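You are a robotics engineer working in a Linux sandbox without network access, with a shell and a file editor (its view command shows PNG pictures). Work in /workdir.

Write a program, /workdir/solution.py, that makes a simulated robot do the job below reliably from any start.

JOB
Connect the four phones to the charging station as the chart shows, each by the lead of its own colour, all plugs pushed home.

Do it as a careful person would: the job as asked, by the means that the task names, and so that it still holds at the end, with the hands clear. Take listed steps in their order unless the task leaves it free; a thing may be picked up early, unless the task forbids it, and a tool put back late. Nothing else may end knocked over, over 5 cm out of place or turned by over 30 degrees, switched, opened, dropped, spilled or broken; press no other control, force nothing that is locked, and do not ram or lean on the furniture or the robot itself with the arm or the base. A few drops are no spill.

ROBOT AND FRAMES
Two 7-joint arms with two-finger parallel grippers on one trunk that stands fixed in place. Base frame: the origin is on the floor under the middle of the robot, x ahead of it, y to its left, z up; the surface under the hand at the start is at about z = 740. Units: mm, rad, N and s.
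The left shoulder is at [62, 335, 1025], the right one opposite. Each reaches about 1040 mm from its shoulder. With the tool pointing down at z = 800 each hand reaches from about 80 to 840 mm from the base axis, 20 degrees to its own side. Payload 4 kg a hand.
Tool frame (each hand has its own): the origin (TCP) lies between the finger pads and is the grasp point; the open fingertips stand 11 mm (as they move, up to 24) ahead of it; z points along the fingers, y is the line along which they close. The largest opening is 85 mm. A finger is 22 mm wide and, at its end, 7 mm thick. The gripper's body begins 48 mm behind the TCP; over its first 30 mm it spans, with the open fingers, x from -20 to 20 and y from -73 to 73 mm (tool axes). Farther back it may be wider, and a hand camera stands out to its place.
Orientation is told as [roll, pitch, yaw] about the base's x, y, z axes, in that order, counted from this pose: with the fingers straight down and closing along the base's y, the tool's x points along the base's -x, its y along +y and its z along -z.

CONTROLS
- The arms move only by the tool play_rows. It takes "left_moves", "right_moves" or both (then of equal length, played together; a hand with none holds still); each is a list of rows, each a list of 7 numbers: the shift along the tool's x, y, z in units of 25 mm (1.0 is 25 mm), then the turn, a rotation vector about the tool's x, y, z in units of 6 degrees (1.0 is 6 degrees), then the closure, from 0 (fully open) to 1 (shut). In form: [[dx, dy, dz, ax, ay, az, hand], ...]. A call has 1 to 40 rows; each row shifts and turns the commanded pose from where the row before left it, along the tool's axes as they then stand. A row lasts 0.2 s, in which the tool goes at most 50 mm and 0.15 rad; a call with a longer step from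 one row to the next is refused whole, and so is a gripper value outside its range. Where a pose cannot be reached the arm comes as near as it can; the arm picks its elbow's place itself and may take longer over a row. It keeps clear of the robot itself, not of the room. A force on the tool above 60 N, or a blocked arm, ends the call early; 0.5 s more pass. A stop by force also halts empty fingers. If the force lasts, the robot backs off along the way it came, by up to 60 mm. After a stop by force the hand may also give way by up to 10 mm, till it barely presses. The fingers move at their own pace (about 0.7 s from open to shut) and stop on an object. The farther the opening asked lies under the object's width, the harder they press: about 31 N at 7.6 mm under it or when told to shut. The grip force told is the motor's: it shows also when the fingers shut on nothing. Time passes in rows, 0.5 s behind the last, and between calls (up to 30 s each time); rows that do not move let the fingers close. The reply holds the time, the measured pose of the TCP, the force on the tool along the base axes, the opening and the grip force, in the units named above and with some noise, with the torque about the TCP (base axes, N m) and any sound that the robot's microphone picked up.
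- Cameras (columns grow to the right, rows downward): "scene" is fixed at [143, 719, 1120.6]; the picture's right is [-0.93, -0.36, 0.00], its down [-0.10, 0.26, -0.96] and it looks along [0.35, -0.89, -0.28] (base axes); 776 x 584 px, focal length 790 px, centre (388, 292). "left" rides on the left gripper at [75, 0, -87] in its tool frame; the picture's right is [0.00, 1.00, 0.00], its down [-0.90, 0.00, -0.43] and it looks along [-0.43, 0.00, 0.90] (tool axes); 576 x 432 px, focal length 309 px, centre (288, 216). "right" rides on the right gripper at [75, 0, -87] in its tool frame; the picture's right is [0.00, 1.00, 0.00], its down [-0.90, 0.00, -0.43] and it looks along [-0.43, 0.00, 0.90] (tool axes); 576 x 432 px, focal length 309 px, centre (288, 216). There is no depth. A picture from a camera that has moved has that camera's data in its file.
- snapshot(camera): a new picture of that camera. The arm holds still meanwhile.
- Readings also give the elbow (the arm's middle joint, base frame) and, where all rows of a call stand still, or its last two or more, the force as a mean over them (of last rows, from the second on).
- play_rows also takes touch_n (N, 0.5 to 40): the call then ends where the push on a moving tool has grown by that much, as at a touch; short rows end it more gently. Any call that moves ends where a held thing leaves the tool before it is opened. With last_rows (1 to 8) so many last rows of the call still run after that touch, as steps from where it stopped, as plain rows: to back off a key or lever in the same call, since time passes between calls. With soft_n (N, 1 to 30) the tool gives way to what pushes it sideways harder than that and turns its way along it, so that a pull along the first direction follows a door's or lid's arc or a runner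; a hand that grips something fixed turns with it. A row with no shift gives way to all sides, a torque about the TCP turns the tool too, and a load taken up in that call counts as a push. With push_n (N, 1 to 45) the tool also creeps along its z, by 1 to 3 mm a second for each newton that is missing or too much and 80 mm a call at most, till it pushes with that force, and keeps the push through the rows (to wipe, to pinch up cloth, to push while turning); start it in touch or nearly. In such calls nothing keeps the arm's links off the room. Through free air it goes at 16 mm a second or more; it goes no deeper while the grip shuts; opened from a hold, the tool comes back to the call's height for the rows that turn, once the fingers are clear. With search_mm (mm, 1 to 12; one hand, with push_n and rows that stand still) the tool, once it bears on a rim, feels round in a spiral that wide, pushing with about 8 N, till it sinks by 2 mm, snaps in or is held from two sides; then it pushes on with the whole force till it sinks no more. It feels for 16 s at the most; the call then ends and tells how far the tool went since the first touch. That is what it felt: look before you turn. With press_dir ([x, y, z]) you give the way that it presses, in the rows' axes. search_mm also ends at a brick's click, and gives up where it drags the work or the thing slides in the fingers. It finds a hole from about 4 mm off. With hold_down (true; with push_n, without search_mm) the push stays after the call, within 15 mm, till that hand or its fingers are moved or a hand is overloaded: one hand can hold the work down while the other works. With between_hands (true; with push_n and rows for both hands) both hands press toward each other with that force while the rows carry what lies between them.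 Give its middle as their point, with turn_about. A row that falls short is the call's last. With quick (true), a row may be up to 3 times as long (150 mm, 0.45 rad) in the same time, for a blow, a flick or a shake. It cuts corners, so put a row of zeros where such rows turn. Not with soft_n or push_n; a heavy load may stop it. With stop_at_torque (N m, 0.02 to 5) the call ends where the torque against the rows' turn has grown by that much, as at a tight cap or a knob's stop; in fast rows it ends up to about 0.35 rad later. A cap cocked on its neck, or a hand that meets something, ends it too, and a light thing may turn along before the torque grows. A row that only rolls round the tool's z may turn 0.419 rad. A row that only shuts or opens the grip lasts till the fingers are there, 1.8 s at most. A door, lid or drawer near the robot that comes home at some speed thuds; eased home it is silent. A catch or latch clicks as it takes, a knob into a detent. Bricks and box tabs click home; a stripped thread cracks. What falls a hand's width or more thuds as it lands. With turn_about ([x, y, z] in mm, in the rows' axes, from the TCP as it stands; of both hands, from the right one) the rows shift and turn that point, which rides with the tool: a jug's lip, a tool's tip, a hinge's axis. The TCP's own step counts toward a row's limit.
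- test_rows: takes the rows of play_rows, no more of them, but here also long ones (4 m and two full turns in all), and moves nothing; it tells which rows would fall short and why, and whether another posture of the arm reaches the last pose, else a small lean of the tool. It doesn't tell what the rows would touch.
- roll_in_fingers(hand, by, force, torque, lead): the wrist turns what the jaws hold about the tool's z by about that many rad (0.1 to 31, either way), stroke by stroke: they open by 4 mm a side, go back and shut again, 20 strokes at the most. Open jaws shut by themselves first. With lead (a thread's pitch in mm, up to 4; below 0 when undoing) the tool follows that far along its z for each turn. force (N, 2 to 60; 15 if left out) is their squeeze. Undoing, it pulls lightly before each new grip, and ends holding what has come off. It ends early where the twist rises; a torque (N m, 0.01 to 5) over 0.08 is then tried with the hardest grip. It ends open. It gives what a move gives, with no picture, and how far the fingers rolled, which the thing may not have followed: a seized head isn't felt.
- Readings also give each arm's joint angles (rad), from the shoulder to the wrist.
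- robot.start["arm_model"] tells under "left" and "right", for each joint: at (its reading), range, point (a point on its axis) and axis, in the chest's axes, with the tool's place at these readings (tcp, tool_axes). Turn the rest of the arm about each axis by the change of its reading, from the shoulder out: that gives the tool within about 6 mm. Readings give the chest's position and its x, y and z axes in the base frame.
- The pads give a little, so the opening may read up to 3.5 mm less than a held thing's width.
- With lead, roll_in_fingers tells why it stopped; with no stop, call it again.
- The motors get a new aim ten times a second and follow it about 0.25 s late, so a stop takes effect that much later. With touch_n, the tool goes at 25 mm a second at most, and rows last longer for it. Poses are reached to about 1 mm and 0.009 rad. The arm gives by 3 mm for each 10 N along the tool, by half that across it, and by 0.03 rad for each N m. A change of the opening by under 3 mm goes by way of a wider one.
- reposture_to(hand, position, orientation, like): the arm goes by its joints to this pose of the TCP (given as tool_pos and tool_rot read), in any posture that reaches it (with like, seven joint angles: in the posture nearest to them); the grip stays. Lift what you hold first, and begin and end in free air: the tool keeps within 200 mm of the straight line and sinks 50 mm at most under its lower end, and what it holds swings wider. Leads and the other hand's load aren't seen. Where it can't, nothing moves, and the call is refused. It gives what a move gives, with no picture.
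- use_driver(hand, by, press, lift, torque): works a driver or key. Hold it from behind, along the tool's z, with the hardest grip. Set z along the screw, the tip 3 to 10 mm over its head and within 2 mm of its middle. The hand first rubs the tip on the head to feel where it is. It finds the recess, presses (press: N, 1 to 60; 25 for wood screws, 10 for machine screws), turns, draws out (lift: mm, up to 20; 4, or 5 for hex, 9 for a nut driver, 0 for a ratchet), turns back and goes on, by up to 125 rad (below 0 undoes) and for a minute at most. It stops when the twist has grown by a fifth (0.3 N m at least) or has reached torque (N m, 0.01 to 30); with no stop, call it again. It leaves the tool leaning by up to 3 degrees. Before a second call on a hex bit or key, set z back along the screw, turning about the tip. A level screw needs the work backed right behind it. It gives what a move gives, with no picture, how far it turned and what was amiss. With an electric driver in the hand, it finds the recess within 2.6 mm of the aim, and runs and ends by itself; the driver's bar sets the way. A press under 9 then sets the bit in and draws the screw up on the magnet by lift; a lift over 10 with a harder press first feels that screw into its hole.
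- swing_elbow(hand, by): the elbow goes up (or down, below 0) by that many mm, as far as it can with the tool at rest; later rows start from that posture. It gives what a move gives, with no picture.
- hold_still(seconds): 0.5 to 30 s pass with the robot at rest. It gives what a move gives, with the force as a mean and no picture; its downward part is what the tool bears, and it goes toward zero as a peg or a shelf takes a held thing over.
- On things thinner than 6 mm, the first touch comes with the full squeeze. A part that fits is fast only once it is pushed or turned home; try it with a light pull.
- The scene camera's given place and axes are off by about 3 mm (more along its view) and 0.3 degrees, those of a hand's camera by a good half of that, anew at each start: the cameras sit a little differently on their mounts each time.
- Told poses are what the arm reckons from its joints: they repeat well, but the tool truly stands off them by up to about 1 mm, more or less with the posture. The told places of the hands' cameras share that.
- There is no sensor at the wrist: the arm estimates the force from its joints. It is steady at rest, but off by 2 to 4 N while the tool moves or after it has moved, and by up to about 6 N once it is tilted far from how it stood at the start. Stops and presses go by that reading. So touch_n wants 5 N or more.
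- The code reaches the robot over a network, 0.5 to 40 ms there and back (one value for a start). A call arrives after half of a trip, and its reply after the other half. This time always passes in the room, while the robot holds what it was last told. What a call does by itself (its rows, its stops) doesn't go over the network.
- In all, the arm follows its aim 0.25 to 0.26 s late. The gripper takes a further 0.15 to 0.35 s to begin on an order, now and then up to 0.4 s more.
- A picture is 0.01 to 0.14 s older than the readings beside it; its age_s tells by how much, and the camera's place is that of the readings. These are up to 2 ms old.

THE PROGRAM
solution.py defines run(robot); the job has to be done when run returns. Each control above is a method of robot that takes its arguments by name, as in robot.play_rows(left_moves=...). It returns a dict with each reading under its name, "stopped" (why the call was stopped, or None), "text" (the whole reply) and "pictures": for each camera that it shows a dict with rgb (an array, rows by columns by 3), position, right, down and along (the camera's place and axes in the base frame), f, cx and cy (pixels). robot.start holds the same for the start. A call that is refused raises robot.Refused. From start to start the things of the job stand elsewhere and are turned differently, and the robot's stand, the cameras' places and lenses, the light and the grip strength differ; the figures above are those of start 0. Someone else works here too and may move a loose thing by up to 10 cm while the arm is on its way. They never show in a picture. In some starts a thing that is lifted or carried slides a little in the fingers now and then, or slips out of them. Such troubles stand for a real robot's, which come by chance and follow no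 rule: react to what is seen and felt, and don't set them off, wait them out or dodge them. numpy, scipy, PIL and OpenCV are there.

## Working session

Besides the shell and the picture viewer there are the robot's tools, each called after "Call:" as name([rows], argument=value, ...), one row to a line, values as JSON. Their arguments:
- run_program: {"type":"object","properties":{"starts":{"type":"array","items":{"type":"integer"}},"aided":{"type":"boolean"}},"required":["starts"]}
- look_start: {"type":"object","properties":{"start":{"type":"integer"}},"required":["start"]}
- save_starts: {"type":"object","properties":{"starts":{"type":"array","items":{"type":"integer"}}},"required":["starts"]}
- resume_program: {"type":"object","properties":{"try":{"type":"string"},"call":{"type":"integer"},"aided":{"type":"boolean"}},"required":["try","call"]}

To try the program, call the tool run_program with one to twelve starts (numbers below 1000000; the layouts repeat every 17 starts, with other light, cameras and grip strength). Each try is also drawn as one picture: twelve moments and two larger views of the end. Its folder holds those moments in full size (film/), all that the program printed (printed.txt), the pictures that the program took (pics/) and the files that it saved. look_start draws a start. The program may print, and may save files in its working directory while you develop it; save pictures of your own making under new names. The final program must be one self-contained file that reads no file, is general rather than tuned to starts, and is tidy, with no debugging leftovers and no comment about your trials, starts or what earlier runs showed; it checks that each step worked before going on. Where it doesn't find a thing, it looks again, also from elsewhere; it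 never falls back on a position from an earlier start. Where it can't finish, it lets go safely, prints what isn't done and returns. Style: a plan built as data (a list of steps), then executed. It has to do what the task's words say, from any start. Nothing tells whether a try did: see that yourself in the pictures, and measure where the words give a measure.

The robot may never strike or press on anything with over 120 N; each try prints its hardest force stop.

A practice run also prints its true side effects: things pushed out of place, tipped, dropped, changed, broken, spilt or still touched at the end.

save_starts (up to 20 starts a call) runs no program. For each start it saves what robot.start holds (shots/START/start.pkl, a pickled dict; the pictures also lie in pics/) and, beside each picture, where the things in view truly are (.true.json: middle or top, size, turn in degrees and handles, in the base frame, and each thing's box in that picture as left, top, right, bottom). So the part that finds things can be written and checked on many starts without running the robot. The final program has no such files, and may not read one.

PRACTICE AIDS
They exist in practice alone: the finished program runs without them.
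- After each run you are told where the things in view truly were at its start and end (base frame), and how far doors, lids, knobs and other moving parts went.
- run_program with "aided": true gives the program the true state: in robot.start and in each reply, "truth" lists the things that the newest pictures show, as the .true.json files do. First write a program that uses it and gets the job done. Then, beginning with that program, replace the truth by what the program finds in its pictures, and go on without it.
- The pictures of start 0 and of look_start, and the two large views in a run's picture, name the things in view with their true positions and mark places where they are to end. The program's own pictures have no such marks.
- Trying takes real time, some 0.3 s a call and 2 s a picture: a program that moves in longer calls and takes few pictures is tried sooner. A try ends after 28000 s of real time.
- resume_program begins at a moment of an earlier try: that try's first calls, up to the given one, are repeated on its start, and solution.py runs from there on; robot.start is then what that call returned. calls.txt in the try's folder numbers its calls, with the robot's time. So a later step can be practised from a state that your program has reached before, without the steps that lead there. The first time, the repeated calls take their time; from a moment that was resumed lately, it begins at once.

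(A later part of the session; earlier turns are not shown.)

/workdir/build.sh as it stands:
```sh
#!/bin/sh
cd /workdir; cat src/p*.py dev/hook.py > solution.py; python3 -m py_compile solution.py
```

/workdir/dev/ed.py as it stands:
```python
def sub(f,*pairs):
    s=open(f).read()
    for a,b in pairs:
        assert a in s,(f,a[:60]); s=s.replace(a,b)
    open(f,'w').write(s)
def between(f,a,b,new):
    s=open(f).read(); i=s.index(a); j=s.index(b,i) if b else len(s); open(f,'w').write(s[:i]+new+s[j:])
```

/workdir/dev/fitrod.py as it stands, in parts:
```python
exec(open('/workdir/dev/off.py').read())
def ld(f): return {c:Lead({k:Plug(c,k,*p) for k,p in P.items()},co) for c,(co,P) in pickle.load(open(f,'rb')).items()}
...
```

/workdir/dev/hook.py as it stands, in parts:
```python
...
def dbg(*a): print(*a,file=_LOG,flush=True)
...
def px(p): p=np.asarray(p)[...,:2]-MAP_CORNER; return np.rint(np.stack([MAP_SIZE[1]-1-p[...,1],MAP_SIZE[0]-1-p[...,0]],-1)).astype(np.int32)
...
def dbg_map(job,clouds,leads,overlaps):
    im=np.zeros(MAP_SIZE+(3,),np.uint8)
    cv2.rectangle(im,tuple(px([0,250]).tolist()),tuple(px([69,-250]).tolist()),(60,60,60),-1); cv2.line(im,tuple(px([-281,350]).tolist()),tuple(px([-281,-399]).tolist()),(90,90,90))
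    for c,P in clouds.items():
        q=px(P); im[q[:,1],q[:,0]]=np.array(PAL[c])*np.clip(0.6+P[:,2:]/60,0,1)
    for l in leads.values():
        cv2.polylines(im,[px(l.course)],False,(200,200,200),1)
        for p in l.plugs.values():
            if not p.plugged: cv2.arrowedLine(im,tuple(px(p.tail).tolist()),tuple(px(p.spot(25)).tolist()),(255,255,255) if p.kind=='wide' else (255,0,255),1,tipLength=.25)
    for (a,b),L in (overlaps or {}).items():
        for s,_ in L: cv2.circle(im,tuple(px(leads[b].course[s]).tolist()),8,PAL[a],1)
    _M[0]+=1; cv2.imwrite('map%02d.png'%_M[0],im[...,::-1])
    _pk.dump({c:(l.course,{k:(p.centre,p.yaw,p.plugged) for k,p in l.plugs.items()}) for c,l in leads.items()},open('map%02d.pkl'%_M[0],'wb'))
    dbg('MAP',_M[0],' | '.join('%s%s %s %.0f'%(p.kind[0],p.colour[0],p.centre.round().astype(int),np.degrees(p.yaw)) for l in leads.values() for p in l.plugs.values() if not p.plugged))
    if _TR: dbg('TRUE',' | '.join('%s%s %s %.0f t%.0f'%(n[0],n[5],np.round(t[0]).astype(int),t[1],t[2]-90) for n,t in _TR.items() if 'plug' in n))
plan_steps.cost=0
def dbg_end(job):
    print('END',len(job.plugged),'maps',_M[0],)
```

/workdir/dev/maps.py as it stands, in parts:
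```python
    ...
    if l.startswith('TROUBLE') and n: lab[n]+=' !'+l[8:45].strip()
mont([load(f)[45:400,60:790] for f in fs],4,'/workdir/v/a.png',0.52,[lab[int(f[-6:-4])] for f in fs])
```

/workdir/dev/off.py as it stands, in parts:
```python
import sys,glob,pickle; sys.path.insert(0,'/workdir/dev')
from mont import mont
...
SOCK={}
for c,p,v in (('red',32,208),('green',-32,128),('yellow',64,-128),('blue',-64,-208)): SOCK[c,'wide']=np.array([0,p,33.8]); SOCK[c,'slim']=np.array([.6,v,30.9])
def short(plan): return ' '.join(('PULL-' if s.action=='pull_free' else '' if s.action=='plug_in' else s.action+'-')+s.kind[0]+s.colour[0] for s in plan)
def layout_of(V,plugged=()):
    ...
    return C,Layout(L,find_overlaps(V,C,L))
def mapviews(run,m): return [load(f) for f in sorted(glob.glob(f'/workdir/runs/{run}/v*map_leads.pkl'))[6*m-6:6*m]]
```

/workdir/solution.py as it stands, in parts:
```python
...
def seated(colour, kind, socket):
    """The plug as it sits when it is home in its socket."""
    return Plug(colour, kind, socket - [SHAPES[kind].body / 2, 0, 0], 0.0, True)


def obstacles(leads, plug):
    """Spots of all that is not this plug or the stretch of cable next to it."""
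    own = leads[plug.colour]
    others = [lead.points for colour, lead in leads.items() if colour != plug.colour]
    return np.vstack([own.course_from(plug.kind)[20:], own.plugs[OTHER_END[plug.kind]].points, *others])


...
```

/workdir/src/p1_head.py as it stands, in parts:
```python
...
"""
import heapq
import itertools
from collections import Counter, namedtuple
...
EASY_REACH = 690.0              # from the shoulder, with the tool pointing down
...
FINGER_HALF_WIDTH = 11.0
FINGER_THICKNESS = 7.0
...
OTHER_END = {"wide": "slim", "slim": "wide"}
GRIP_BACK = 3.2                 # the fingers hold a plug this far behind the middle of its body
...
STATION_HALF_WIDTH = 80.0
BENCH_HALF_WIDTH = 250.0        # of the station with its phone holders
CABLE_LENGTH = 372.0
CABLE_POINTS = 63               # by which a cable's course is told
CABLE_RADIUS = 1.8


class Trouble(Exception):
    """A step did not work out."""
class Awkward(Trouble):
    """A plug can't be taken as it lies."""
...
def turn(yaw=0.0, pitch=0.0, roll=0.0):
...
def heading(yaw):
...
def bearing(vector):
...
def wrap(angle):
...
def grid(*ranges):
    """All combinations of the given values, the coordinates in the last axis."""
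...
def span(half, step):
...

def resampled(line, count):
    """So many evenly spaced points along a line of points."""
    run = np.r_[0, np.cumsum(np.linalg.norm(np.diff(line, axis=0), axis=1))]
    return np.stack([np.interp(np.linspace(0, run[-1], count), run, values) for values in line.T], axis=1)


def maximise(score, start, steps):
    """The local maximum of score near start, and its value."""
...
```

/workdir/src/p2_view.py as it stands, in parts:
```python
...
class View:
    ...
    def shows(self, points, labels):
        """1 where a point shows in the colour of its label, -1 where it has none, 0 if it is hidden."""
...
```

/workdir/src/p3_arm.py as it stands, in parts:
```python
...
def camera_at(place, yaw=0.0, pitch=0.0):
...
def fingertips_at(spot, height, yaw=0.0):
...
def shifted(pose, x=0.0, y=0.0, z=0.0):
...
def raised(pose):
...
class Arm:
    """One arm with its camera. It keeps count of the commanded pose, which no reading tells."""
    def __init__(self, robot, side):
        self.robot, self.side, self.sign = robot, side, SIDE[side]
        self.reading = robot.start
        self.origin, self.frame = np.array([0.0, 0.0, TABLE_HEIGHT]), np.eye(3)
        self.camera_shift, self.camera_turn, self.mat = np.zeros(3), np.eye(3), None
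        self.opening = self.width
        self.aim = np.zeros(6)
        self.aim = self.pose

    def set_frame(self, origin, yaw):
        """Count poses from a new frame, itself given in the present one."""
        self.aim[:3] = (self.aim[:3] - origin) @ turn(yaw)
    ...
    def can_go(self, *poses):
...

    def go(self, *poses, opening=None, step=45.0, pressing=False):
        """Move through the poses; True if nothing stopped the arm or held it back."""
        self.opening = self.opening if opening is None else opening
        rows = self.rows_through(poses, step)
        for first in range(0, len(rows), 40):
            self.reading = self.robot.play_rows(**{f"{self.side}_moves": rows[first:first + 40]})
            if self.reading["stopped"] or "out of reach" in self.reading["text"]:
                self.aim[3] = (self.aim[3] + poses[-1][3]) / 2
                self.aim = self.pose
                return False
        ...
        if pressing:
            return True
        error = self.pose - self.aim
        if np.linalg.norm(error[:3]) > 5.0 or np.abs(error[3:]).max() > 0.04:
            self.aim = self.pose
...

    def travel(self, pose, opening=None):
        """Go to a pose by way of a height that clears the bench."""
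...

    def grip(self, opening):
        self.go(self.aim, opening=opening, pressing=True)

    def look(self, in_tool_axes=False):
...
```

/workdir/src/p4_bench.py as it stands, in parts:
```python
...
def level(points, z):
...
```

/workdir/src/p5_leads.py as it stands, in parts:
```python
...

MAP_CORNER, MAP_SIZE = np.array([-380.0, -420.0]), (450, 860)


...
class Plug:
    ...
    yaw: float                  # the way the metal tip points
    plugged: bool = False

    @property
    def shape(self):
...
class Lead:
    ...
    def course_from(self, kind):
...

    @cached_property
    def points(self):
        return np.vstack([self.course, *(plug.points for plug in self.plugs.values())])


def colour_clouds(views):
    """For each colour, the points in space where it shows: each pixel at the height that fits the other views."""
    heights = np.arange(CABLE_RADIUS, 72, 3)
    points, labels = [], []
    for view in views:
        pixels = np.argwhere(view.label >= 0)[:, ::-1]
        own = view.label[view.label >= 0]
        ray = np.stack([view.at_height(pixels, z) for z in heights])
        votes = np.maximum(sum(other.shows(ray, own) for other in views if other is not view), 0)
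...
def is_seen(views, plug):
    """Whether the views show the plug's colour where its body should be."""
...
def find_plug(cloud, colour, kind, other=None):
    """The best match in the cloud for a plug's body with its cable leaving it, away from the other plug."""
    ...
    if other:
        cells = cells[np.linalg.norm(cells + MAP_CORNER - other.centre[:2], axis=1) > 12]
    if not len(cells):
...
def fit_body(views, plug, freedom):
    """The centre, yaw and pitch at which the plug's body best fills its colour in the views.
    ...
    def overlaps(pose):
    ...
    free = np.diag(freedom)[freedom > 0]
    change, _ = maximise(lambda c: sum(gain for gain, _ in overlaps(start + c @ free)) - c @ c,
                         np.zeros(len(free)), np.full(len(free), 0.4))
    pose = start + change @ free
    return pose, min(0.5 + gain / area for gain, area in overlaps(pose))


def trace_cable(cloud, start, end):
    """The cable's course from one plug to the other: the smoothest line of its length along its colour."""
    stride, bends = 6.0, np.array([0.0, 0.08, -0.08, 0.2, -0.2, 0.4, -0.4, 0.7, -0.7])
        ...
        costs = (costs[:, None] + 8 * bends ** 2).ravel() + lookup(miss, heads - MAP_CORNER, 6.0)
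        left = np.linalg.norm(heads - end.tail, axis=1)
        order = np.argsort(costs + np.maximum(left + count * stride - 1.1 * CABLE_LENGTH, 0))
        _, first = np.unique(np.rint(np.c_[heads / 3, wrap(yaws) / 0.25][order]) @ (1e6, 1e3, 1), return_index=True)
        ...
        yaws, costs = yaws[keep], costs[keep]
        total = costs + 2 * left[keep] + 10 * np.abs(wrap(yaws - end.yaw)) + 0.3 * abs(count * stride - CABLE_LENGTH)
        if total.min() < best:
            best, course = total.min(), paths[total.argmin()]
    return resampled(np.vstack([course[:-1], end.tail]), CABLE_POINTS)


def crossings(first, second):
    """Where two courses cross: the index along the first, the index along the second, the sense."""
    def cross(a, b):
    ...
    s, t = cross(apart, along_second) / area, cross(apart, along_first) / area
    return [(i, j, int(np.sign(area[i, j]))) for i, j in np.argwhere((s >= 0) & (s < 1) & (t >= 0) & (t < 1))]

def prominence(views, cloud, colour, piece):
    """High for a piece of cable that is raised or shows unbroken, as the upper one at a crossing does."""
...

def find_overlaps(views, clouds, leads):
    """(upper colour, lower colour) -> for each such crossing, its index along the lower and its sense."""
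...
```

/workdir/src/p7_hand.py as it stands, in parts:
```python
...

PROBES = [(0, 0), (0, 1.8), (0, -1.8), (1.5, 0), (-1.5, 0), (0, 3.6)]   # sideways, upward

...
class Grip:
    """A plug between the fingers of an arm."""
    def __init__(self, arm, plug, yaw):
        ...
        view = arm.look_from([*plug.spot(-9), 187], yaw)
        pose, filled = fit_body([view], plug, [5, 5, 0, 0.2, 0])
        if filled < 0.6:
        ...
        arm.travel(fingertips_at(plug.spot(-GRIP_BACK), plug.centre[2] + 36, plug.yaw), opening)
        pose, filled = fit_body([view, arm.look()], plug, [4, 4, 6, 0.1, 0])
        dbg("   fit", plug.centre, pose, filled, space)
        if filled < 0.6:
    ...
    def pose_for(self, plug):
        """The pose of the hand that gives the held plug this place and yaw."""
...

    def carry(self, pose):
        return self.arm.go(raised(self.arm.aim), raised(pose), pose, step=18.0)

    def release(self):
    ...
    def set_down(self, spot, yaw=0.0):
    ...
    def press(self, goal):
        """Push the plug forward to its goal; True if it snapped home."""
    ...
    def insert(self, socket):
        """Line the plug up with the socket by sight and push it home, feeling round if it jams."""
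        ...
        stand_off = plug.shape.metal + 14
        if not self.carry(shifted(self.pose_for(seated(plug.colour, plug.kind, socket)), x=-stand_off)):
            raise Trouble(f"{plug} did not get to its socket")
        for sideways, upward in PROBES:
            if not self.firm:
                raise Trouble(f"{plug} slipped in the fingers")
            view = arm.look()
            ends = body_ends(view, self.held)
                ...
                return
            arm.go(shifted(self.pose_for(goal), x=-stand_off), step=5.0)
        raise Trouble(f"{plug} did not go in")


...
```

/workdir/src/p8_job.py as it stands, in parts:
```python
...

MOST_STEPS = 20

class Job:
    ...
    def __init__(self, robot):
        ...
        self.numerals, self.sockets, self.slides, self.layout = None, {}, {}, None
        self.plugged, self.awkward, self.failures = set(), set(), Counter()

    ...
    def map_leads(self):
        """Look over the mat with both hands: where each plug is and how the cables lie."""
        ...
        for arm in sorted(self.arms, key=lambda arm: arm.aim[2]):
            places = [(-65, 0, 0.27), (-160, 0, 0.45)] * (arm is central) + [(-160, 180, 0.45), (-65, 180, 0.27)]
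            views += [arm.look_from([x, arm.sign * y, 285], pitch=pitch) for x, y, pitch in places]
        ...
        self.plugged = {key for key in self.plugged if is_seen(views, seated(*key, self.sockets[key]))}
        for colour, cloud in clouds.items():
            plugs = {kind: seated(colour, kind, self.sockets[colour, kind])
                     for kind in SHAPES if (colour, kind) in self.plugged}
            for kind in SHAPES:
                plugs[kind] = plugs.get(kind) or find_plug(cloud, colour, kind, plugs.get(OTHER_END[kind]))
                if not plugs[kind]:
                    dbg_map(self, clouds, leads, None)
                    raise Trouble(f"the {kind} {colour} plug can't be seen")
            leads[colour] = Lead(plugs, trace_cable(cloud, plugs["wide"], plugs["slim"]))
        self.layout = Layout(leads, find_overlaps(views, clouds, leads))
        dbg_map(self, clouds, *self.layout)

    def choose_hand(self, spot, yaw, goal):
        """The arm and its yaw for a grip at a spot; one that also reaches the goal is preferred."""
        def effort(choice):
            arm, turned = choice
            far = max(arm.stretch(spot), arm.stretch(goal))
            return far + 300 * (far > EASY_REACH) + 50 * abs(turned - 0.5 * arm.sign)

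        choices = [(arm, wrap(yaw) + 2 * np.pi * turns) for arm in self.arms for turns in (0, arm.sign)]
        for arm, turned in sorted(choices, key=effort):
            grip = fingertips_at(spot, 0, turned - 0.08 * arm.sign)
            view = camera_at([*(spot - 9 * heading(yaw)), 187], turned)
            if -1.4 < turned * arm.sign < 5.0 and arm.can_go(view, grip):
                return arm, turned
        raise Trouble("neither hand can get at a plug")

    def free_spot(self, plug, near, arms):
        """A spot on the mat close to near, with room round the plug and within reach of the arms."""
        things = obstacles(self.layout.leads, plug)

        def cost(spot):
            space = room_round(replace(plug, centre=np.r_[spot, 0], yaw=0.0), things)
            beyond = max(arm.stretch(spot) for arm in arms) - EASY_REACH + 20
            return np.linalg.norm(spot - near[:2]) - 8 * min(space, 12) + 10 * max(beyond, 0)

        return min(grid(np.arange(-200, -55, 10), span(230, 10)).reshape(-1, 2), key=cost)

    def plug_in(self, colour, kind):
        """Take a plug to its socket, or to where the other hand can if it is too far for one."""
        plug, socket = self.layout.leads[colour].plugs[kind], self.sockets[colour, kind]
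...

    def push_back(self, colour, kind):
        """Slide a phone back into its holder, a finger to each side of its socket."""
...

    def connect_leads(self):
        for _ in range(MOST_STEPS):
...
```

View /workdir/v/a.png

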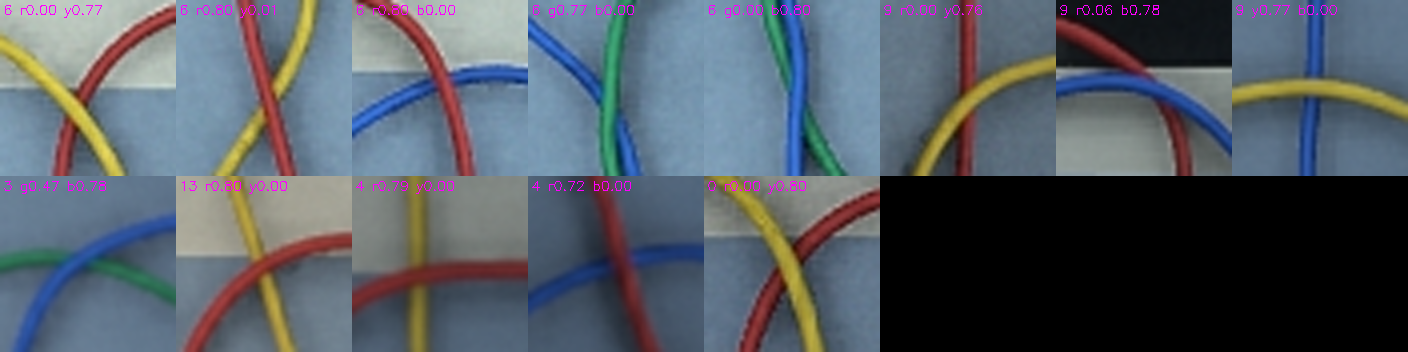

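```bash
cd /workdir && mkdir -p old && cp -r src old/src_011 && cat > src/p6_plan.py <<'E'
# ---------------------------------------------------------------- planning

Step = namedtuple("Step", "action colour kind spot", defaults=[None] * 3)
Layout = namedtuple("Layout", "leads covers")
Choice = namedtuple("Choice", "cost steps lead")

LANES = np.arange(-250.0, 290.0, 22.0)      # across the mat, where a lead can be laid aside
LANE_HALF_WIDTH = 35.0
LOOP_DEPTH = 185.0              # a connected lead's loop reaches no farther from the station
LEAST_ROOM = 0.5                # beside each finger, to take hold of a plug
BARRED = 30.0                   # the cost of what should not be done; a move costs about 1


def seated(colour, kind, socket):
    """The plug as it sits when it is home in its socket."""
    return Plug(colour, kind, socket - [SHAPES[kind].body / 2, 0, 0], 0.0, plugged=True)


def lying(colour, kind, spot):
    """The plug as it lies on the mat, pointing at the station."""
    return Plug(colour, kind, np.r_[spot, SHAPES[kind].height / 2], 0.0)


def u_shaped(*plugs):
    """The lead between two plugs that point at the station."""
    plugs = {plug.kind: plug for plug in plugs}
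    start, end, t = plugs["wide"].tail, plugs["slim"].tail, np.linspace(0, 1, 40)[:, None]
    curves = [start + (end - start) * t ** 2 * (3 - 2 * t) - [4 * depth, 0] * t * (1 - t)
              for depth in range(110, 190, 5)]
    curve = min(curves, key=lambda line: abs(run_along(line)[-1] - CABLE_LENGTH))
    return Lead(plugs, resampled(curve, CABLE_POINTS))


def landing_in(lane):
    """Where the hanging plug of a lead comes down in a lane."""
    return np.array([-85.0, lane - np.sign(lane) * LANE_HALF_WIDTH])


def resting_in(lane):
    """Where the held plug of a lead is set down in a lane."""
    return np.array([-55.0, lane + np.sign(lane) * LANE_HALF_WIDTH])


def other_leads(leads, colour):
    """Spots that cover all leads but one."""
    return np.vstack([FAR_AWAY, *(lead.points for name, lead in leads.items() if name != colour)])


def obstacles(leads, plug):
    """Spots of all that is not this plug or the stretch of cable next to it."""
    own = leads[plug.colour]
    return np.vstack([own.course_from(plug.kind)[20:], own.plugs[OTHER_END[plug.kind]].points,
                      other_leads(leads, plug.colour)])


def room(spot, yaw, width, things):
    """How far the fingers can open from a thing of this width without meeting other things."""
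    axes = turn(yaw)[:2, :2]
    along, across = np.abs((things - spot) @ axes).T
    beside = np.where(along < FINGER_HALF_WIDTH + CABLE_RADIUS + 1.5, across, np.inf).min()
    corners = spot + grid([-11, 11], [-width / 2 - 13, width / 2 + 13]).reshape(-1, 2) @ axes.T
    knuckles = spot + grid([-18, 18], [-50, 50]).reshape(-1, 2) @ axes.T
    if np.any((corners[:, 0] > -3) & (np.abs(corners[:, 1]) < BENCH_HALF_WIDTH)):
        return -np.inf
    if np.any((knuckles[:, 0] > 4) & (np.abs(knuckles[:, 1]) < STATION_HALF_WIDTH)):
        return -np.inf
    return min(beside - CABLE_RADIUS - width / 2 - FINGER_THICKNESS, 20.0)


def room_round(plug, things):
    return room(plug.spot(-GRIP_BACK), plug.yaw, plug.shape.width, things)


def crowding(spot, things):
    """0 if the strip is clear on which a hanging plug is laid down to a spot, up to 3 if not."""
    along, across = (things - spot).T
    gap = np.hypot(np.maximum(np.abs(along - 10) - 25, 0), across).min()
    return 3 * max(1 - gap / 45, 0) ** 2


def covered_at(layout, colour, kind):
    """Where other leads lie across a cable: indices along its course from one of its plugs."""
    marks = [index for (_, lower), indices in layout.covers.items() if lower == colour
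             for index in indices]
    return sorted(index if kind == "wide" else CABLE_POINTS - 1 - index for index in marks)


def hoisting_spot(layout, colour, kind):
    """Over where a lead that is lifted by this plug comes free with the least dragging."""
    course = layout.leads[colour].course_from(kind)
    last = (covered_at(layout, colour, kind) or [CABLE_POINTS - 1])[-1]
    return np.maximum(course[max(last - 3, 0)], (-220.0, -np.inf))


def pinching_place(layout, plug):
    """Where to pinch a cable so that its loose plugs hang free: spot, yaw, length that hangs."""
    lead, things = layout.leads[plug.colour], other_leads(layout.leads, plug.colour)
    course, middle = lead.course_from(plug.kind), CABLE_POINTS // 2
    whole = len(lead.loose) == 2
    near = [index for index in covered_at(layout, plug.colour, plug.kind) if index < 14]
    wanted = middle if whole else 5 + max([2, *near])

    def place(index):
        return course[index], bearing(course[index - 2] - course[index + 2])

    def ease(index):
        own = course[np.abs(np.arange(CABLE_POINTS) - index) > 8]
        space = room(*place(index), 2 * CABLE_RADIUS, np.vstack([own, things]))
        return min(space, 6) + 5 * min(space - 2, 0) - 0.7 * abs(index - wanted)

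    index = max(range(3, wanted + 16), key=ease)
    pieces = max(index, CABLE_POINTS - 1 - index) if whole else index
    return *place(index), CABLE_LENGTH * pieces / (CABLE_POINTS - 1) + 20


class Planner:
    """Orders the moves so that leads are taken from the top and no loop covers a loose lead."""

    def __init__(self, sockets, arms, handicaps):
        self.sockets, self.arms, self.handicaps = sockets, arms, handicaps
        self.connected = {colour: u_shaped(*(seated(colour, kind, sockets[colour, kind]) for kind in SHAPES))
                          for colour in COLOURS}
        self.aside = {(colour, kind, lane): u_shaped(lying(colour, kind, resting_in(lane)),
                                                     lying(colour, OTHER_END[kind], landing_in(lane)))
                      for colour in COLOURS for kind in SHAPES for lane in LANES}

    def plan(self, layout):
        """The cheapest list of steps that connects all leads; begun leads are finished first."""
        begun, untouched = ([colour for colour, lead in layout.leads.items() if len(lead.loose) == count]
                            for count in (1, 2))
        orders = itertools.product(itertools.permutations(begun), itertools.permutations(untouched))
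        plans = [self.plan_for(layout, first + then) for first, then in orders]
        dbg("   cost", min(plan[0] for plan in plans))
        return min(plans, key=lambda plan: plan[0])[1]

    def plan_for(self, layout, order):
        cost, steps = 0.0, []
        while order:
            blocking = self.in_the_way(layout, order) if len(steps) < 18 else []
            colour = min(blocking, key=lambda name: self.burial(layout, name), default=order[0])
            choices = (self.ways_aside(layout, colour, order, blocking) if blocking
                       else self.ways_in(layout, colour))
            choice = min(choices, key=lambda choice: choice.cost)
            cost, steps = cost + choice.cost, steps + choice.steps
            covers = {pair: marks for pair, marks in layout.covers.items() if colour not in pair}
            if blocking:
                covers.update({(colour, name): [CABLE_POINTS // 2] for name in order
                               if name != colour and are_close(choice.lead, layout.leads[name])})
            else:
                order = order[1:]
            layout = Layout({**layout.leads, colour: choice.lead}, covers)
        return cost, steps

    def in_loop(self, lead, colour, margin):
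        """Whether a lead lies where the loop of that colour will."""
        sides = [self.sockets[colour, kind][1] for kind in SHAPES]
        x, y = lead.points.T
        return np.any((x > -LOOP_DEPTH) & (y > min(sides) - margin) & (y < max(sides) + margin))

    def in_the_way(self, layout, order):
        """The loose leads that have to be laid aside before the first of the order is connected."""
        def above(names):
            found = set()
            for _ in order:
                found |= {upper for upper, lower in layout.covers if lower in names | found}
            return found

        first = order[0]
        loose = [name for name in order if len(layout.leads[name].loose) == 2]
        blocking = {name for name in loose if name in above({name})
                    or name != first and self.in_loop(layout.leads[name], first, 10)}
        if first in loose and min(self.taking_in(layout, first, kind) for kind in SHAPES) >= BARRED:
            blocking.add(first)
        blocking |= above(blocking | {first})
        return [name for name in loose if name in blocking]

    def burial(self, layout, colour):
        """How hard it is to lift a lead out from among the others."""
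        easiest = min(self.taking(layout, colour, kind) for kind in SHAPES)
        return 3 * len(covered_at(layout, colour, "wide")) + min(easiest, 5)

    def reaching(self, *spots):
        """The cost of one hand having to get to all of these spots."""
        stretch = min(max(arm.stretch(spot) for spot in spots) for arm in self.arms)
        return stretch / 2000 + BARRED * (stretch > EASY_REACH)

    def taking(self, layout, colour, kind):
        """The cost of taking hold of a plug and lifting what hangs on it."""
        lead = layout.leads[colour]
        space = room_round(lead.plugs[kind], obstacles(layout.leads, lead.plugs[kind]))
        if space < LEAST_ROOM or lead.plugs[kind].hidden:
            return BARRED
        cost = self.handicaps[colour, kind] + max(1 - space / 10, 0)
        if len(lead.loose) == 2 and (marks := covered_at(layout, colour, kind)):
            trapped = any(len(layout.leads[upper].loose) < 2 for upper, lower in layout.covers if lower == colour)
            cost += BARRED * trapped + 2 * (1 - marks[0] / CABLE_POINTS)
        return cost

    def taking_in(self, layout, colour, kind):
        ends = [plug.centre for plug in layout.leads[colour].loose]
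        return self.taking(layout, colour, kind) + self.reaching(*ends, self.connected[colour].plugs[kind].tail)

    def ways_aside(self, layout, colour, order, blocking):
        lead, things = layout.leads[colour], other_leads(layout.leads, colour)
        sooner = order[:order.index(colour)]
        taking = {kind: self.taking(layout, colour, kind) for kind in SHAPES}
        kind = min(taking, key=taking.get)
        action = "lay_aside" if taking[kind] < BARRED else "lift_out"
        for lane in LANES:
            laid = self.aside[colour, kind, lane]
            ends = [plug.centre for plug in laid.loose]
            cost = 1 + min(taking[kind], 4) + crowding(landing_in(lane), things) + crowding(resting_in(lane), things)
            cost += self.reaching(*ends, *(plug.centre for plug in lead.loose), ends[1] + [HANG_AHEAD, 0, 0])
            cost += self.reaching(*ends, self.connected[colour].plugs["wide"].tail) / 10
            for name in sooner:
                cost += self.in_loop(laid, name, 24) * (BARRED if name == order[0] else 1.5)
            for name in order:
                if name != colour and are_close(laid, layout.leads[name]):
                    cost += BARRED if name in (order[0], *blocking) else 2.0 if name in sooner else 0.4
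            yield Choice(cost, [Step(action, colour, kind, np.array([-70.0, lane]))], laid)

    def ways_in(self, layout, colour):
        lead, things, done = layout.leads[colour], other_leads(layout.leads, colour), self.connected[colour]
        for kind in (plug.kind for plug in lead.loose):
            last = Step("plug_in", colour, kind)
            if len(lead.loose) == 2:
                action, held, cost = "bring_in", OTHER_END[kind], self.taking_in(layout, colour, OTHER_END[kind])
            else:
                yield Choice(self.taking_in(layout, colour, kind), [last], done)
                action, held, cost = "lift_out", kind, 4.0
            first, second = (self.sockets[colour, end][1] for end in (OTHER_END[kind], kind))
            for x, share in itertools.product((-75.0, -100.0), np.linspace(0.2, 1.0, 9)):
                spot = np.array([x, first + share * (second - first)])
                effort = self.reaching(spot + [HANG_AHEAD, 0], *(plug.centre for plug in lead.loose))
                yield Choice(cost + effort + crowding(spot, things) + 0.5 * abs(share - 0.5),
                             [Step(action, colour, held, spot), last], done)


E
python3 - <<'E'
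import sys; sys.path.insert(0,'/workdir/dev')
from ed import *
sub('src/p1_head.py',("import heapq\n",""),
("CABLE_RADIUS = 1.8\n","""CABLE_RADIUS = 1.8
HANG_AHEAD = 90.0               # the hand is this far ahead of where the plug hanging from it will lie
FAR_AWAY = np.array([[1e4, 1e4]])
"""),
('''def resampled(line, count):
    """So many evenly spaced points along a line of points."""
    run = np.r_[0, np.cumsum(np.linalg.norm(np.diff(line, axis=0), axis=1))]
    return np.stack([np.interp(np.linspace(0, run[-1], count), run, values) for values in line.T], axis=1)
''','''def run_along(line):
    """The length of a line of points up to each of them."""
    return np.r_[0, np.cumsum(np.linalg.norm(np.diff(line, axis=0), axis=1))]


def resampled(line, count):
    """So many evenly spaced points along a line of points."""
    lengths = run_along(line)
    marks = np.linspace(0, lengths[-1], count)
    return np.stack([np.interp(marks, lengths, values) for values in line.T], axis=1)
'''))
sub('src/p3_arm.py',('''                self.aim = self.pose
                return False
        self.aim = poses[-1].copy()''','''                self.aim = self.pose
                brushed = self.opening > 0 and "left the tool" in str(self.reading["stopped"])
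                return brushed and tries > 1 and self.go(*poses[-2:], step=step, pressing=pressing, tries=tries - 1)
        self.aim = poses[-1].copy()'''),
("step=45.0, pressing=False):","step=45.0, pressing=False, tries=4):"))
sub('src/p5_leads.py',("    plugged: bool = False\n","    plugged: bool = False\n    hidden: bool = False        # known only as the end of its cable\n"),
('''    @cached_property
    def points(self):
        return np.vstack([self.course, *(plug.points for plug in self.plugs.values())])
''','''    @cached_property
    def loose(self):
        return [plug for plug in self.plugs.values() if not plug.plugged]

    @cached_property
    def points(self):
        return np.vstack([self.course, *(plug.points for plug in self.plugs.values())])


@cache
def are_close(lead, other):
    return cKDTree(lead.points).query(other.points)[0].min() < 12
'''),
("axis=1) > 12]","axis=1) > (28 if other.plugged else 12)]"),
('''    """The cable's course from one plug to the other: the smoothest line of its length along its colour."""''',
 '''    """The smoothest line of the cable's length along its colour from a plug, to the other if it is known."""'''),
("def trace_cable(cloud, start, end):","def trace_cable(cloud, start, end=None):"),
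("        left = np.linalg.norm(heads - end.tail, axis=1)\n","        left = np.linalg.norm(heads - (end.tail if end else heads), axis=1)\n"),
("        total = costs + 2 * left[keep] + 10 * np.abs(wrap(yaws - end.yaw)) + 0.3 * abs(count * stride - CABLE_LENGTH)\n",
 """        misfit = abs(count * stride - CABLE_LENGTH)
        total = costs + (2 * left[keep] + 10 * np.abs(wrap(yaws - end.yaw)) + 0.3 * misfit if end else 9 * misfit)
"""),
("    return resampled(np.vstack([course[:-1], end.tail]), CABLE_POINTS)\n",'''    return resampled(np.vstack([course[:-1], end.tail]) if end else course, CABLE_POINTS)


def wideness(views, plug):
    """How much better a wide plug than a slim one fits the clearest view of this plug."""
    points = level(plug.points[:15], plug.centre[2])
    view = max(views, key=lambda view: view.shows(points, COLOURS.index(plug.colour)).mean()
               - np.linalg.norm(view.position - plug.centre) / 400)
    start = replace(plug, centre=plug.centre * [1, 1, 0] + [0, 0, max(plug.centre[2] - 3, 3.5)])
    wide, slim = (fit_body([view], replace(start, kind=kind), [5, 5, 0, 0.3, 0]) for kind in SHAPES)
    return (wide.gain - slim.gain) / max(wide.gain, slim.gain, 1.0)


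def find_lead(views, cloud, colour, seated_plugs):
    """The lead of this colour, given those of its plugs that are in their sockets, or None."""
    plugs = list(seated_plugs) or [find_plug(cloud, colour, "wide") or find_plug(cloud, colour, "slim")]
    if not plugs[0]:
        return None
    if len(plugs) == 1:
        kind = OTHER_END[plugs[0].kind]
        other = find_plug(cloud, colour, kind, plugs[0])
        if not other:
            course = trace_cable(cloud, plugs[0])
            yaw = bearing(course[-1] - course[-3])
            other = Plug(colour, kind, np.r_[course[-1] + 12 * heading(yaw), 4.0], yaw, hidden=True)
        plugs.append(other)
    if not seated_plugs:
        plugs.sort(key=lambda plug: 0.0 if plug.hidden else -wideness(views, plug))
        plugs = [replace(plug, kind=kind) for plug, kind in zip(plugs, SHAPES)]
    plugs = {plug.kind: plug for plug in plugs}
    return Lead(plugs, trace_cable(cloud, plugs["wide"], plugs["slim"]))
'''),
('''    """Where two courses cross: the index along the first, the index along the second, the sense."""''','''    """Where two courses cross: the index along the first and the index along the second."""'''),
("    return [(i, j, int(np.sign(area[i, j]))) for i, j in np.argwhere((s >= 0) & (s < 1) & (t >= 0) & (t < 1))]","    return np.argwhere((s >= 0) & (s < 1) & (t >= 0) & (t < 1))"),
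("    return pose, min(0.5 + gain / area for gain, area in overlaps(pose))","    return Fit(pose, min(0.5 + gain / area for gain, area in overlaps(pose)), total)"),
("    change, _ = maximise(lambda c: sum(gain","    change, total = maximise(lambda c: sum(gain"),
("MAP_CORNER, MAP_SIZE = np.array([-380.0, -420.0]), (450, 860)\n","MAP_CORNER, MAP_SIZE = np.array([-380.0, -420.0]), (500, 860)\nFit = namedtuple(\"Fit\", \"pose filled gain\")\n"),
)
between('src/p5_leads.py','def find_overlaps',None,'''def find_covers(views, clouds, leads):
    """(upper colour, lower colour) -> the indices along the lower's course where the two cross."""
    covers = {}
    for a, b in itertools.combinations(leads, 2):
        for i, j in crossings(leads[a].course, leads[b].course):
            of_a, of_b = (prominence(views, clouds[c], c, leads[c].course[max(k - 1, 0):k + 3])
                          for c, k in ((a, i), (b, j)))
            pair, index = ((a, b), j) if of_a > of_b else ((b, a), i)
            covers.setdefault(pair, []).append(index)
    return covers


''')
sub('src/p7_hand.py',("pose, filled = fit_body([view], plug","pose, filled, _ = fit_body([view], plug"),
("        pose, filled = fit_body([view, arm.look()], plug, [4, 4, 6, 0.1, 0])\n","        pose, filled, _ = fit_body([view, arm.look()], plug, [4, 4, 6, 0.1, 0])\n"),
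('''    def carry(self, pose):
        return self.arm.go(raised(self.arm.aim), raised(pose), pose, step=18.0)
''','''    def move(self, *poses, step=18.0):
        arrived = self.arm.go(*poses, step=step)
        if self.arm.width < self.plug.shape.height - 2:
            raise Trouble(f"{self.plug} slipped out of the fingers")
        return arrived

    def carry(self, pose):
        return self.move(raised(self.arm.aim), raised(pose), pose)

    def bring_along(self, over, spot):
        """Lift the whole lead clear over one spot and lay its other plug down at another."""
        arm, yaw = self.arm, self.arm.aim[3]
        top = over + HANG_BEHIND * heading(yaw)
        self.move(raised(arm.aim), fingertips_at(top, HANG_LENGTH - 40, yaw))
        self.move(fingertips_at(top, HANG_LENGTH + 60, yaw), step=8.0)
        self.move(fingertips_at(spot + [HANG_AHEAD, 0], HANG_LENGTH + 60), step=12.0)
        arm.wait(2.0)
        self.move(*(fingertips_at(spot + [x, 0], z) for x, z in LAYING), step=12.0)
'''),
("PROBES = [","""HANG_LENGTH = 380.0             # of a lead that hangs from one plug,
HANG_BEHIND = 45.0              # and how far behind that plug its stiff cable hangs
LAYING = [(HANG_AHEAD, HANG_LENGTH + 20), (22, HANG_LENGTH - 40), (-28, 200)]   # ahead, height
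PROBES = ["""))
sub('src/p8_job.py',("MOST_STEPS = 20","MOST_STEPS = 22"),
("        self.plugged, self.awkward, self.failures = set(), set(), Counter()","        self.plugged, self.handicaps = set(), Counter()"))
between('src/p8_job.py',"        for colour, cloud in clouds.items():","    def push_back",'''        for colour, cloud in clouds.items():
            home = [seated(*key, self.sockets[key]) for key in self.plugged if key[0] == colour]
            if lead := find_lead(views, cloud, colour, home):
                leads[colour] = lead
        self.layout = Layout(leads, find_covers(views, clouds, leads))
        dbg_map(self, clouds, *self.layout)

    def choose_hand(self, spot, yaws, goals):
        """The arm and its yaw for a grip at a spot; one that also reaches the goals is preferred."""
        def effort(choice):
            arm, yaw = choice
            far = max(arm.stretch(place) for place in (spot, *goals))
            return far + 300 * (far > EASY_REACH) + 50 * abs(yaw - 0.5 * arm.sign)

        choices = [(arm, wrap(yaw) + 2 * np.pi * turns) for arm in self.arms for yaw in yaws for turns in (0, arm.sign)]
        for arm, yaw in sorted(choices, key=effort):
            grip = fingertips_at(spot, 0, yaw - 0.08 * arm.sign)
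            view = camera_at([*(spot - 9 * heading(yaw)), 187], yaw)
            if -1.4 < yaw * arm.sign < 5.0 and arm.can_go(view, grip):
                return arm, yaw
        raise Awkward("neither hand can get at a lead")

    def take(self, colour, kind, *goals):
        lead = self.layout.leads[colour]
        plug, ends = lead.plugs[kind], [plug.centre for plug in lead.loose]
        arm, yaw = self.choose_hand(plug.spot(-GRIP_BACK), [plug.yaw], [*ends, *goals])
        return Grip(arm, plug, yaw)

    def free_spot(self, plug, near):
        """A spot on the mat close to near, with room round the plug."""
        things = obstacles(self.layout.leads, plug)

        def cost(spot):
            space = room_round(lying(plug.colour, plug.kind, spot), things)
            return np.linalg.norm(spot - near[:2]) - 8 * min(space, 12)

        return min(grid(np.arange(-200, -45, 10), span(230, 10)).reshape(-1, 2), key=cost)

    def push_home(self, grip):
        key = grip.plug.colour, grip.plug.kind
        home = seated(*key, self.sockets[key])
        if np.linalg.norm(grip.held.centre - home.centre) < 12:
            grip.press(home)
        elif not grip.insert(self.sockets[key]):
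            grip.set_down(self.free_spot(grip.plug, grip.arm.pose))
            raise Trouble(f"{grip.plug} did not go in")
        grip.release()
        self.plugged.add(key)

    def plug_in(self, colour, kind, _):
        """Take the last loose plug of a lead to its socket."""
        self.push_home(self.take(colour, kind, self.sockets[colour, kind] - [25, 0, 0]))

    def bring_in(self, colour, kind, spot):
        """Carry a lead over the others by a plug, lay its other end at a spot and plug this one in."""
        grip = self.take(colour, kind, self.sockets[colour, kind] - [25, 0, 0], spot + [HANG_AHEAD, 0])
        grip.bring_along(hoisting_spot(self.layout, colour, kind), spot)
        self.handicaps[colour, OTHER_END[kind]] = 0
        self.push_home(grip)

    def lay_aside(self, colour, kind, spot):
        """Carry a lead over the others by a plug and lay it down in the lane of a spot."""
        landing, resting = landing_in(spot[1]), resting_in(spot[1])
        grip = self.take(colour, kind, landing + [HANG_AHEAD, 0], resting)
        grip.bring_along(hoisting_spot(self.layout, colour, kind), landing)
        grip.set_down(resting)
        self.handicaps[colour, OTHER_END[kind]] = 0
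        self.handicaps[colour, kind] = 0.3      # the bend that hanging leaves in the cable tips it

    def lift_out(self, colour, kind, spot):
        """Lift plugs that can't be taken as they lie by their cable, and lay them at a spot."""
        lead = self.layout.leads[colour]
        place, yaw, length = pinching_place(self.layout, lead.plugs[kind])
        ends = np.mean([plug.tail for plug in lead.loose], axis=0)
        last = spot - [0.85 * length - 15, 0]
        arm, yaw = self.choose_hand(place, [yaw, yaw + np.pi], [ends, spot])
        turned = arm.sign * np.clip(arm.sign * (yaw - bearing(ends - place)), -0.8, 4.8)
        dbg("   pinch", place, yaw, turned, length)
        down = fingertips_at(place, 0.3, yaw)
        if not (arm.travel(shifted(down, z=15), opening=14.0) and arm.go(down, step=4.0, pressing=True)):
            raise Trouble(f"the fingers did not get down to the {colour} cable")
        arm.grip(0.0)
        if not 1.0 < arm.width < 5.0:
            raise Trouble(f"the fingers missed the {colour} cable")
        over = 0.7 * ends + 0.3 * place
        arm.go(fingertips_at(over, 0.8 * length, yaw), fingertips_at(over, length + 70, yaw), step=8.0)
        arm.go(fingertips_at(spot + [15, 0], length + 70, turned), step=12.0)
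        arm.wait(2.0)
        arm.go(fingertips_at(spot + [15, 0], length - 10, turned),
               fingertips_at((spot + last) / 2, 0.6 * length, turned), fingertips_at(last, 4, turned), step=8.0)
        arm.grip(14.0)
        for plug in lead.loose:
            self.handicaps[colour, plug.kind] = 0

''')
sub('src/p8_job.py',("def push_back(self, colour, kind):","def push_back(self, colour, kind, _):"))
between('src/p8_job.py',"    def connect_leads","def run",'''    def let_go(self):
        """Lay down what a hand may still hold, and open it."""
        for arm in self.arms:
            if arm.opening == 0:
                arm.grip(arm.width + 10)

    def connect_leads(self):
        planner, troubles = Planner(self.sockets, self.arms, self.handicaps), 0
        for _ in range(MOST_STEPS):
            self.map_leads()
            plan = [Step("push_back", colour, "slim") for colour, slide in self.slides.items() if slide]
            plan = plan or planner.plan(self.layout)
            dbg("PLAN", [s.action[:3] + " " + s.kind[0] + s.colour[0] + ("" if s.spot is None else "@%d" % s.spot[1]) for s in plan])
            if not plan:
                return
            step = plan[0]
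            try:
                getattr(self, step.action)(*step[1:])
            except Trouble as trouble:
                print(trouble)
                dbg("TROUBLE", trouble)
                self.let_go()
                self.handicaps[step.colour, step.kind] += BARRED if isinstance(trouble, Awkward) else 1.5
                troubles += 1
                if troubles > 4:
                    return


''')
sub('src/p7_hand.py',('''        if not self.carry(shifted(self.pose_for(seated(plug.colour, plug.kind, socket)), x=-stand_off)):
            raise Trouble(f"{plug} did not get to its socket")
''','''        if not self.carry(shifted(self.pose_for(seated(plug.colour, plug.kind, socket)), x=-stand_off)):
            return False
'''),('''                raise Trouble(f"{plug} slipped in the fingers")
''','''                break
'''),('''                return
            arm.go(shifted(self.pose_for(goal), x=-stand_off), step=5.0)
        raise Trouble(f"{plug} did not go in")''','''                return True
            arm.go(shifted(self.pose_for(goal), x=-stand_off), step=5.0)
        return False'''))
sub('src/p3_arm.py',("    def grip(self, opening):","""    def wait(self, seconds):
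        self.reading = self.robot.hold_still(seconds=seconds)

    def grip(self, opening):"""))
sub('dev/hook.py',("for s,_ in L: cv2.circle","for s in L: cv2.circle"),("plan_steps.cost=0\n",""),("px([69,-250])","px([119,-250])"))
between('dev/off.py',"def short","def mapviews",'''def short(plan): return ' '.join(s.action[:3]+'-'+s.kind[0]+s.colour[0]+('' if s.spot is None else '@%d'%s.spot[1]) for s in plan)
def layout_of(V,plugged=()):
    C=colour_clouds(V); L={}
    for c in COLOURS:
        l=find_lead(V,C[c],c,[seated(c,k,SOCK[c,k]) for k in SHAPES if is_seen(V,seated(c,k,SOCK[c,k]))])
        if l: L[c]=l
    return C,Layout(L,find_covers(V,C,L))
class FArm:
    stretch=Arm.stretch
    def __init__(s,sign,origin): s.sign,s.origin,s.frame=sign,np.array(origin,float),np.eye(3)
def planner_at(origin): return Planner(SOCK,[FArm(1,origin),FArm(-1,origin)],Counter())
''')
sub('dev/maps.py',("[45:400,60:790]","[75:450,60:790]"))
E
cat > /tmp/t.py <<'E'
exec(open('/workdir/dev/off.py').read())
import time
for run in ('011_start6','011_start9','011_start3','011_start13','010_start4','010_start0'):
    V=mapviews(run,1); t=time.time()
    C,Lo=layout_of(V); t1=time.time()
    print(run,[(c[0],k[0],p.centre[:2].round().tolist(),round(wideness(V,p),2)) for c,l in Lo.leads.items() for k,p in l.plugs.items()])
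    P=planner_at(V[0].d['origin']); t2=time.time(); print(short(P.plan(Lo)),round(t1-t,1),round(time.time()-t2,1))
E
python3 /tmp/t.py
```

```text
011_start6 [('r', 'w', [-122.0, 74.0], np.float64(0.06)), ('r', 's', [-104.0, -24.0], np.float64(-0.38)), ('g', 'w', [-132.0, 254.0], np.float64(0.1)), ('g', 's', [-90.0, 164.0], np.float64(-0.51)), ('y', 'w', [-96.0, -100.0], np.float64(0.11)), ('y', 's', [-142.0, -188.0], np.float64(-0.27)), ('b', 'w', [-96.0, 118.0], np.float64(0.19)), ('b', 's', [-76.0, 22.0], np.float64(-0.41))]
   cost 13.355945034228164
lay-sy@-250 lay-wr@-74 lay-wg@278 lay-wb@-206 bri-sr@120 plu-wr bri-sg@96 plu-wg lay-sb@278 bri-sy@-70 plu-wy bri-wb@-164 plu-sb 1.4 1.4
011_start9 [('r', 'w', [-124.0, -20.0], np.float64(0.2)), ('r', 's', [-118.0, -120.0], np.float64(-0.26)), ('g', 'w', [-122.0, 260.0], np.float64(0.06)), ('g', 's', [-70.0, 174.0], np.float64(-0.43)), ('y', 'w', [-34.0, -42.0], np.float64(0.17)), ('y', 's', [-48.0, -140.0], np.float64(-0.29)), ('b', 'w', [-106.0, 16.0], np.float64(0.19)), ('b', 's', [-102.0, -82.0], np.float64(-0.41))]
   cost 10.71191261936593
lay-wy@278 lay-wb@-250 lay-wr@58 bri-sb@-136 plu-wb lay-wy@-74 lay-wg@278 bri-sr@120 plu-wr bri-sy@-12 plu-wy bri-wg@112 plu-sg 1.2 0.8
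011_start3 [('r', 'w', [-150.0, -22.0], np.float64(0.14)), ('r', 's', [-92.0, -104.0], np.float64(-0.42)), ('g', 'w', [-28.0, 164.0], np.float64(0.14)), ('g', 's', [-34.0, 62.0], np.float64(-0.59)), ('y', 'w', [-28.0, -184.0], np.float64(0.18)), ('y', 's', [-12.0, -284.0], np.float64(-0.16)), ('b', 'w', [-36.0, 198.0], np.float64(0.17)), ('b', 's', [-42.0, 98.0], np.float64(-0.43))]
   cost 5.061964449601516
lay-wr@-96 lay-sb@278 bri-sg@48 plu-wg bri-wr@67 plu-sr bri-sy@-70 plu-wy bri-wb@-164 plu-sb 1.2 0.6
011_start13 [('r', 'w', [-82.0, -14.0], np.float64(0.18)), ('r', 's', [-98.0, -112.0], np.float64(-0.4)), ('g', 'w', [-18.0, 220.0], np.float64(-0.49)), ('g', 's', [26.0, 308.0], np.float64(-66.82)), ('y', 'w', [-184.0, -50.0], np.float64(0.15)), ('y', 's', [-150.0, -144.0], np.float64(-0.3)), ('b', 'w', [-42.0, 176.0], np.float64(0.19)), ('b', 's', [-38.0, 74.0], np.float64(-0.62))]
   cost 10.044631861498718
lay-wr@-250 lay-wb@146 bri-sy@-32 plu-wy lay-wb@-52 lay-sg@278 bri-wr@102 plu-sr bri-sb@-164 plu-wb bri-wg@112 plu-sg 1.1 0.8
010_start4 [('r', 'w', [-102.0, 60.0], np.float64(0.03)), ('r', 's', [-98.0, -40.0], np.float64(-0.37)), ('g', 'w', [-132.0, 244.0], np.float64(0.09)), ('g', 's', [-170.0, 152.0], np.float64(-0.42)), ('y', 'w', [-158.0, -44.0], np.float64(0.12)), ('y', 's', [-152.0, -144.0], np.float64(-0.39)), ('b', 'w', [-38.0, 54.0], np.float64(0.15)), ('b', 's', [-46.0, -46.0], np.float64(-0.48))]
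   cost 6.163201592065646
lay-wg@278 lay-wb@-250 bri-sr@120 plu-wr bri-sy@-32 plu-wy bri-wg@112 plu-sg bri-sb@-164 plu-wb 1.1 0.6
010_start0 [('r', 'w', [-88.0, -24.0], np.float64(0.18)), ('r', 's', [-104.0, -124.0], np.float64(-0.47)), ('g', 'w', [6.0, 264.0], np.float64(0.07)), ('g', 's', [-48.0, 180.0], np.float64(-0.57)), ('y', 'w', [-120.0, -72.0], np.float64(0.13)), ('y', 's', [-104.0, -170.0], np.float64(-0.4)), ('b', 'w', [-50.0, 118.0], np.float64(0.14)), ('b', 's', [-92.0, 26.0], np.float64(-0.28))]
   cost 11.572314224848053
lay-wy@-250 lay-wb@-206 lay-sg@278 bri-wr@120 plu-sr lay-sb@146 bri-sy@-32 plu-wy bri-wb@-164 plu-sb bri-wg@112 plu-sg 1.2 1.0
```

```bash
cd /workdir && python3 - <<'E'
import sys; sys.path.insert(0,'/workdir/dev')
from ed import *
sub('src/p8_job.py',("[(-160, 180, 0.45), (-65, 180, 0.27)]","[(-160, 190, 0.45), (-80, 210, 0.05)]"))
E
./build.sh
```

```text
(no output)
```

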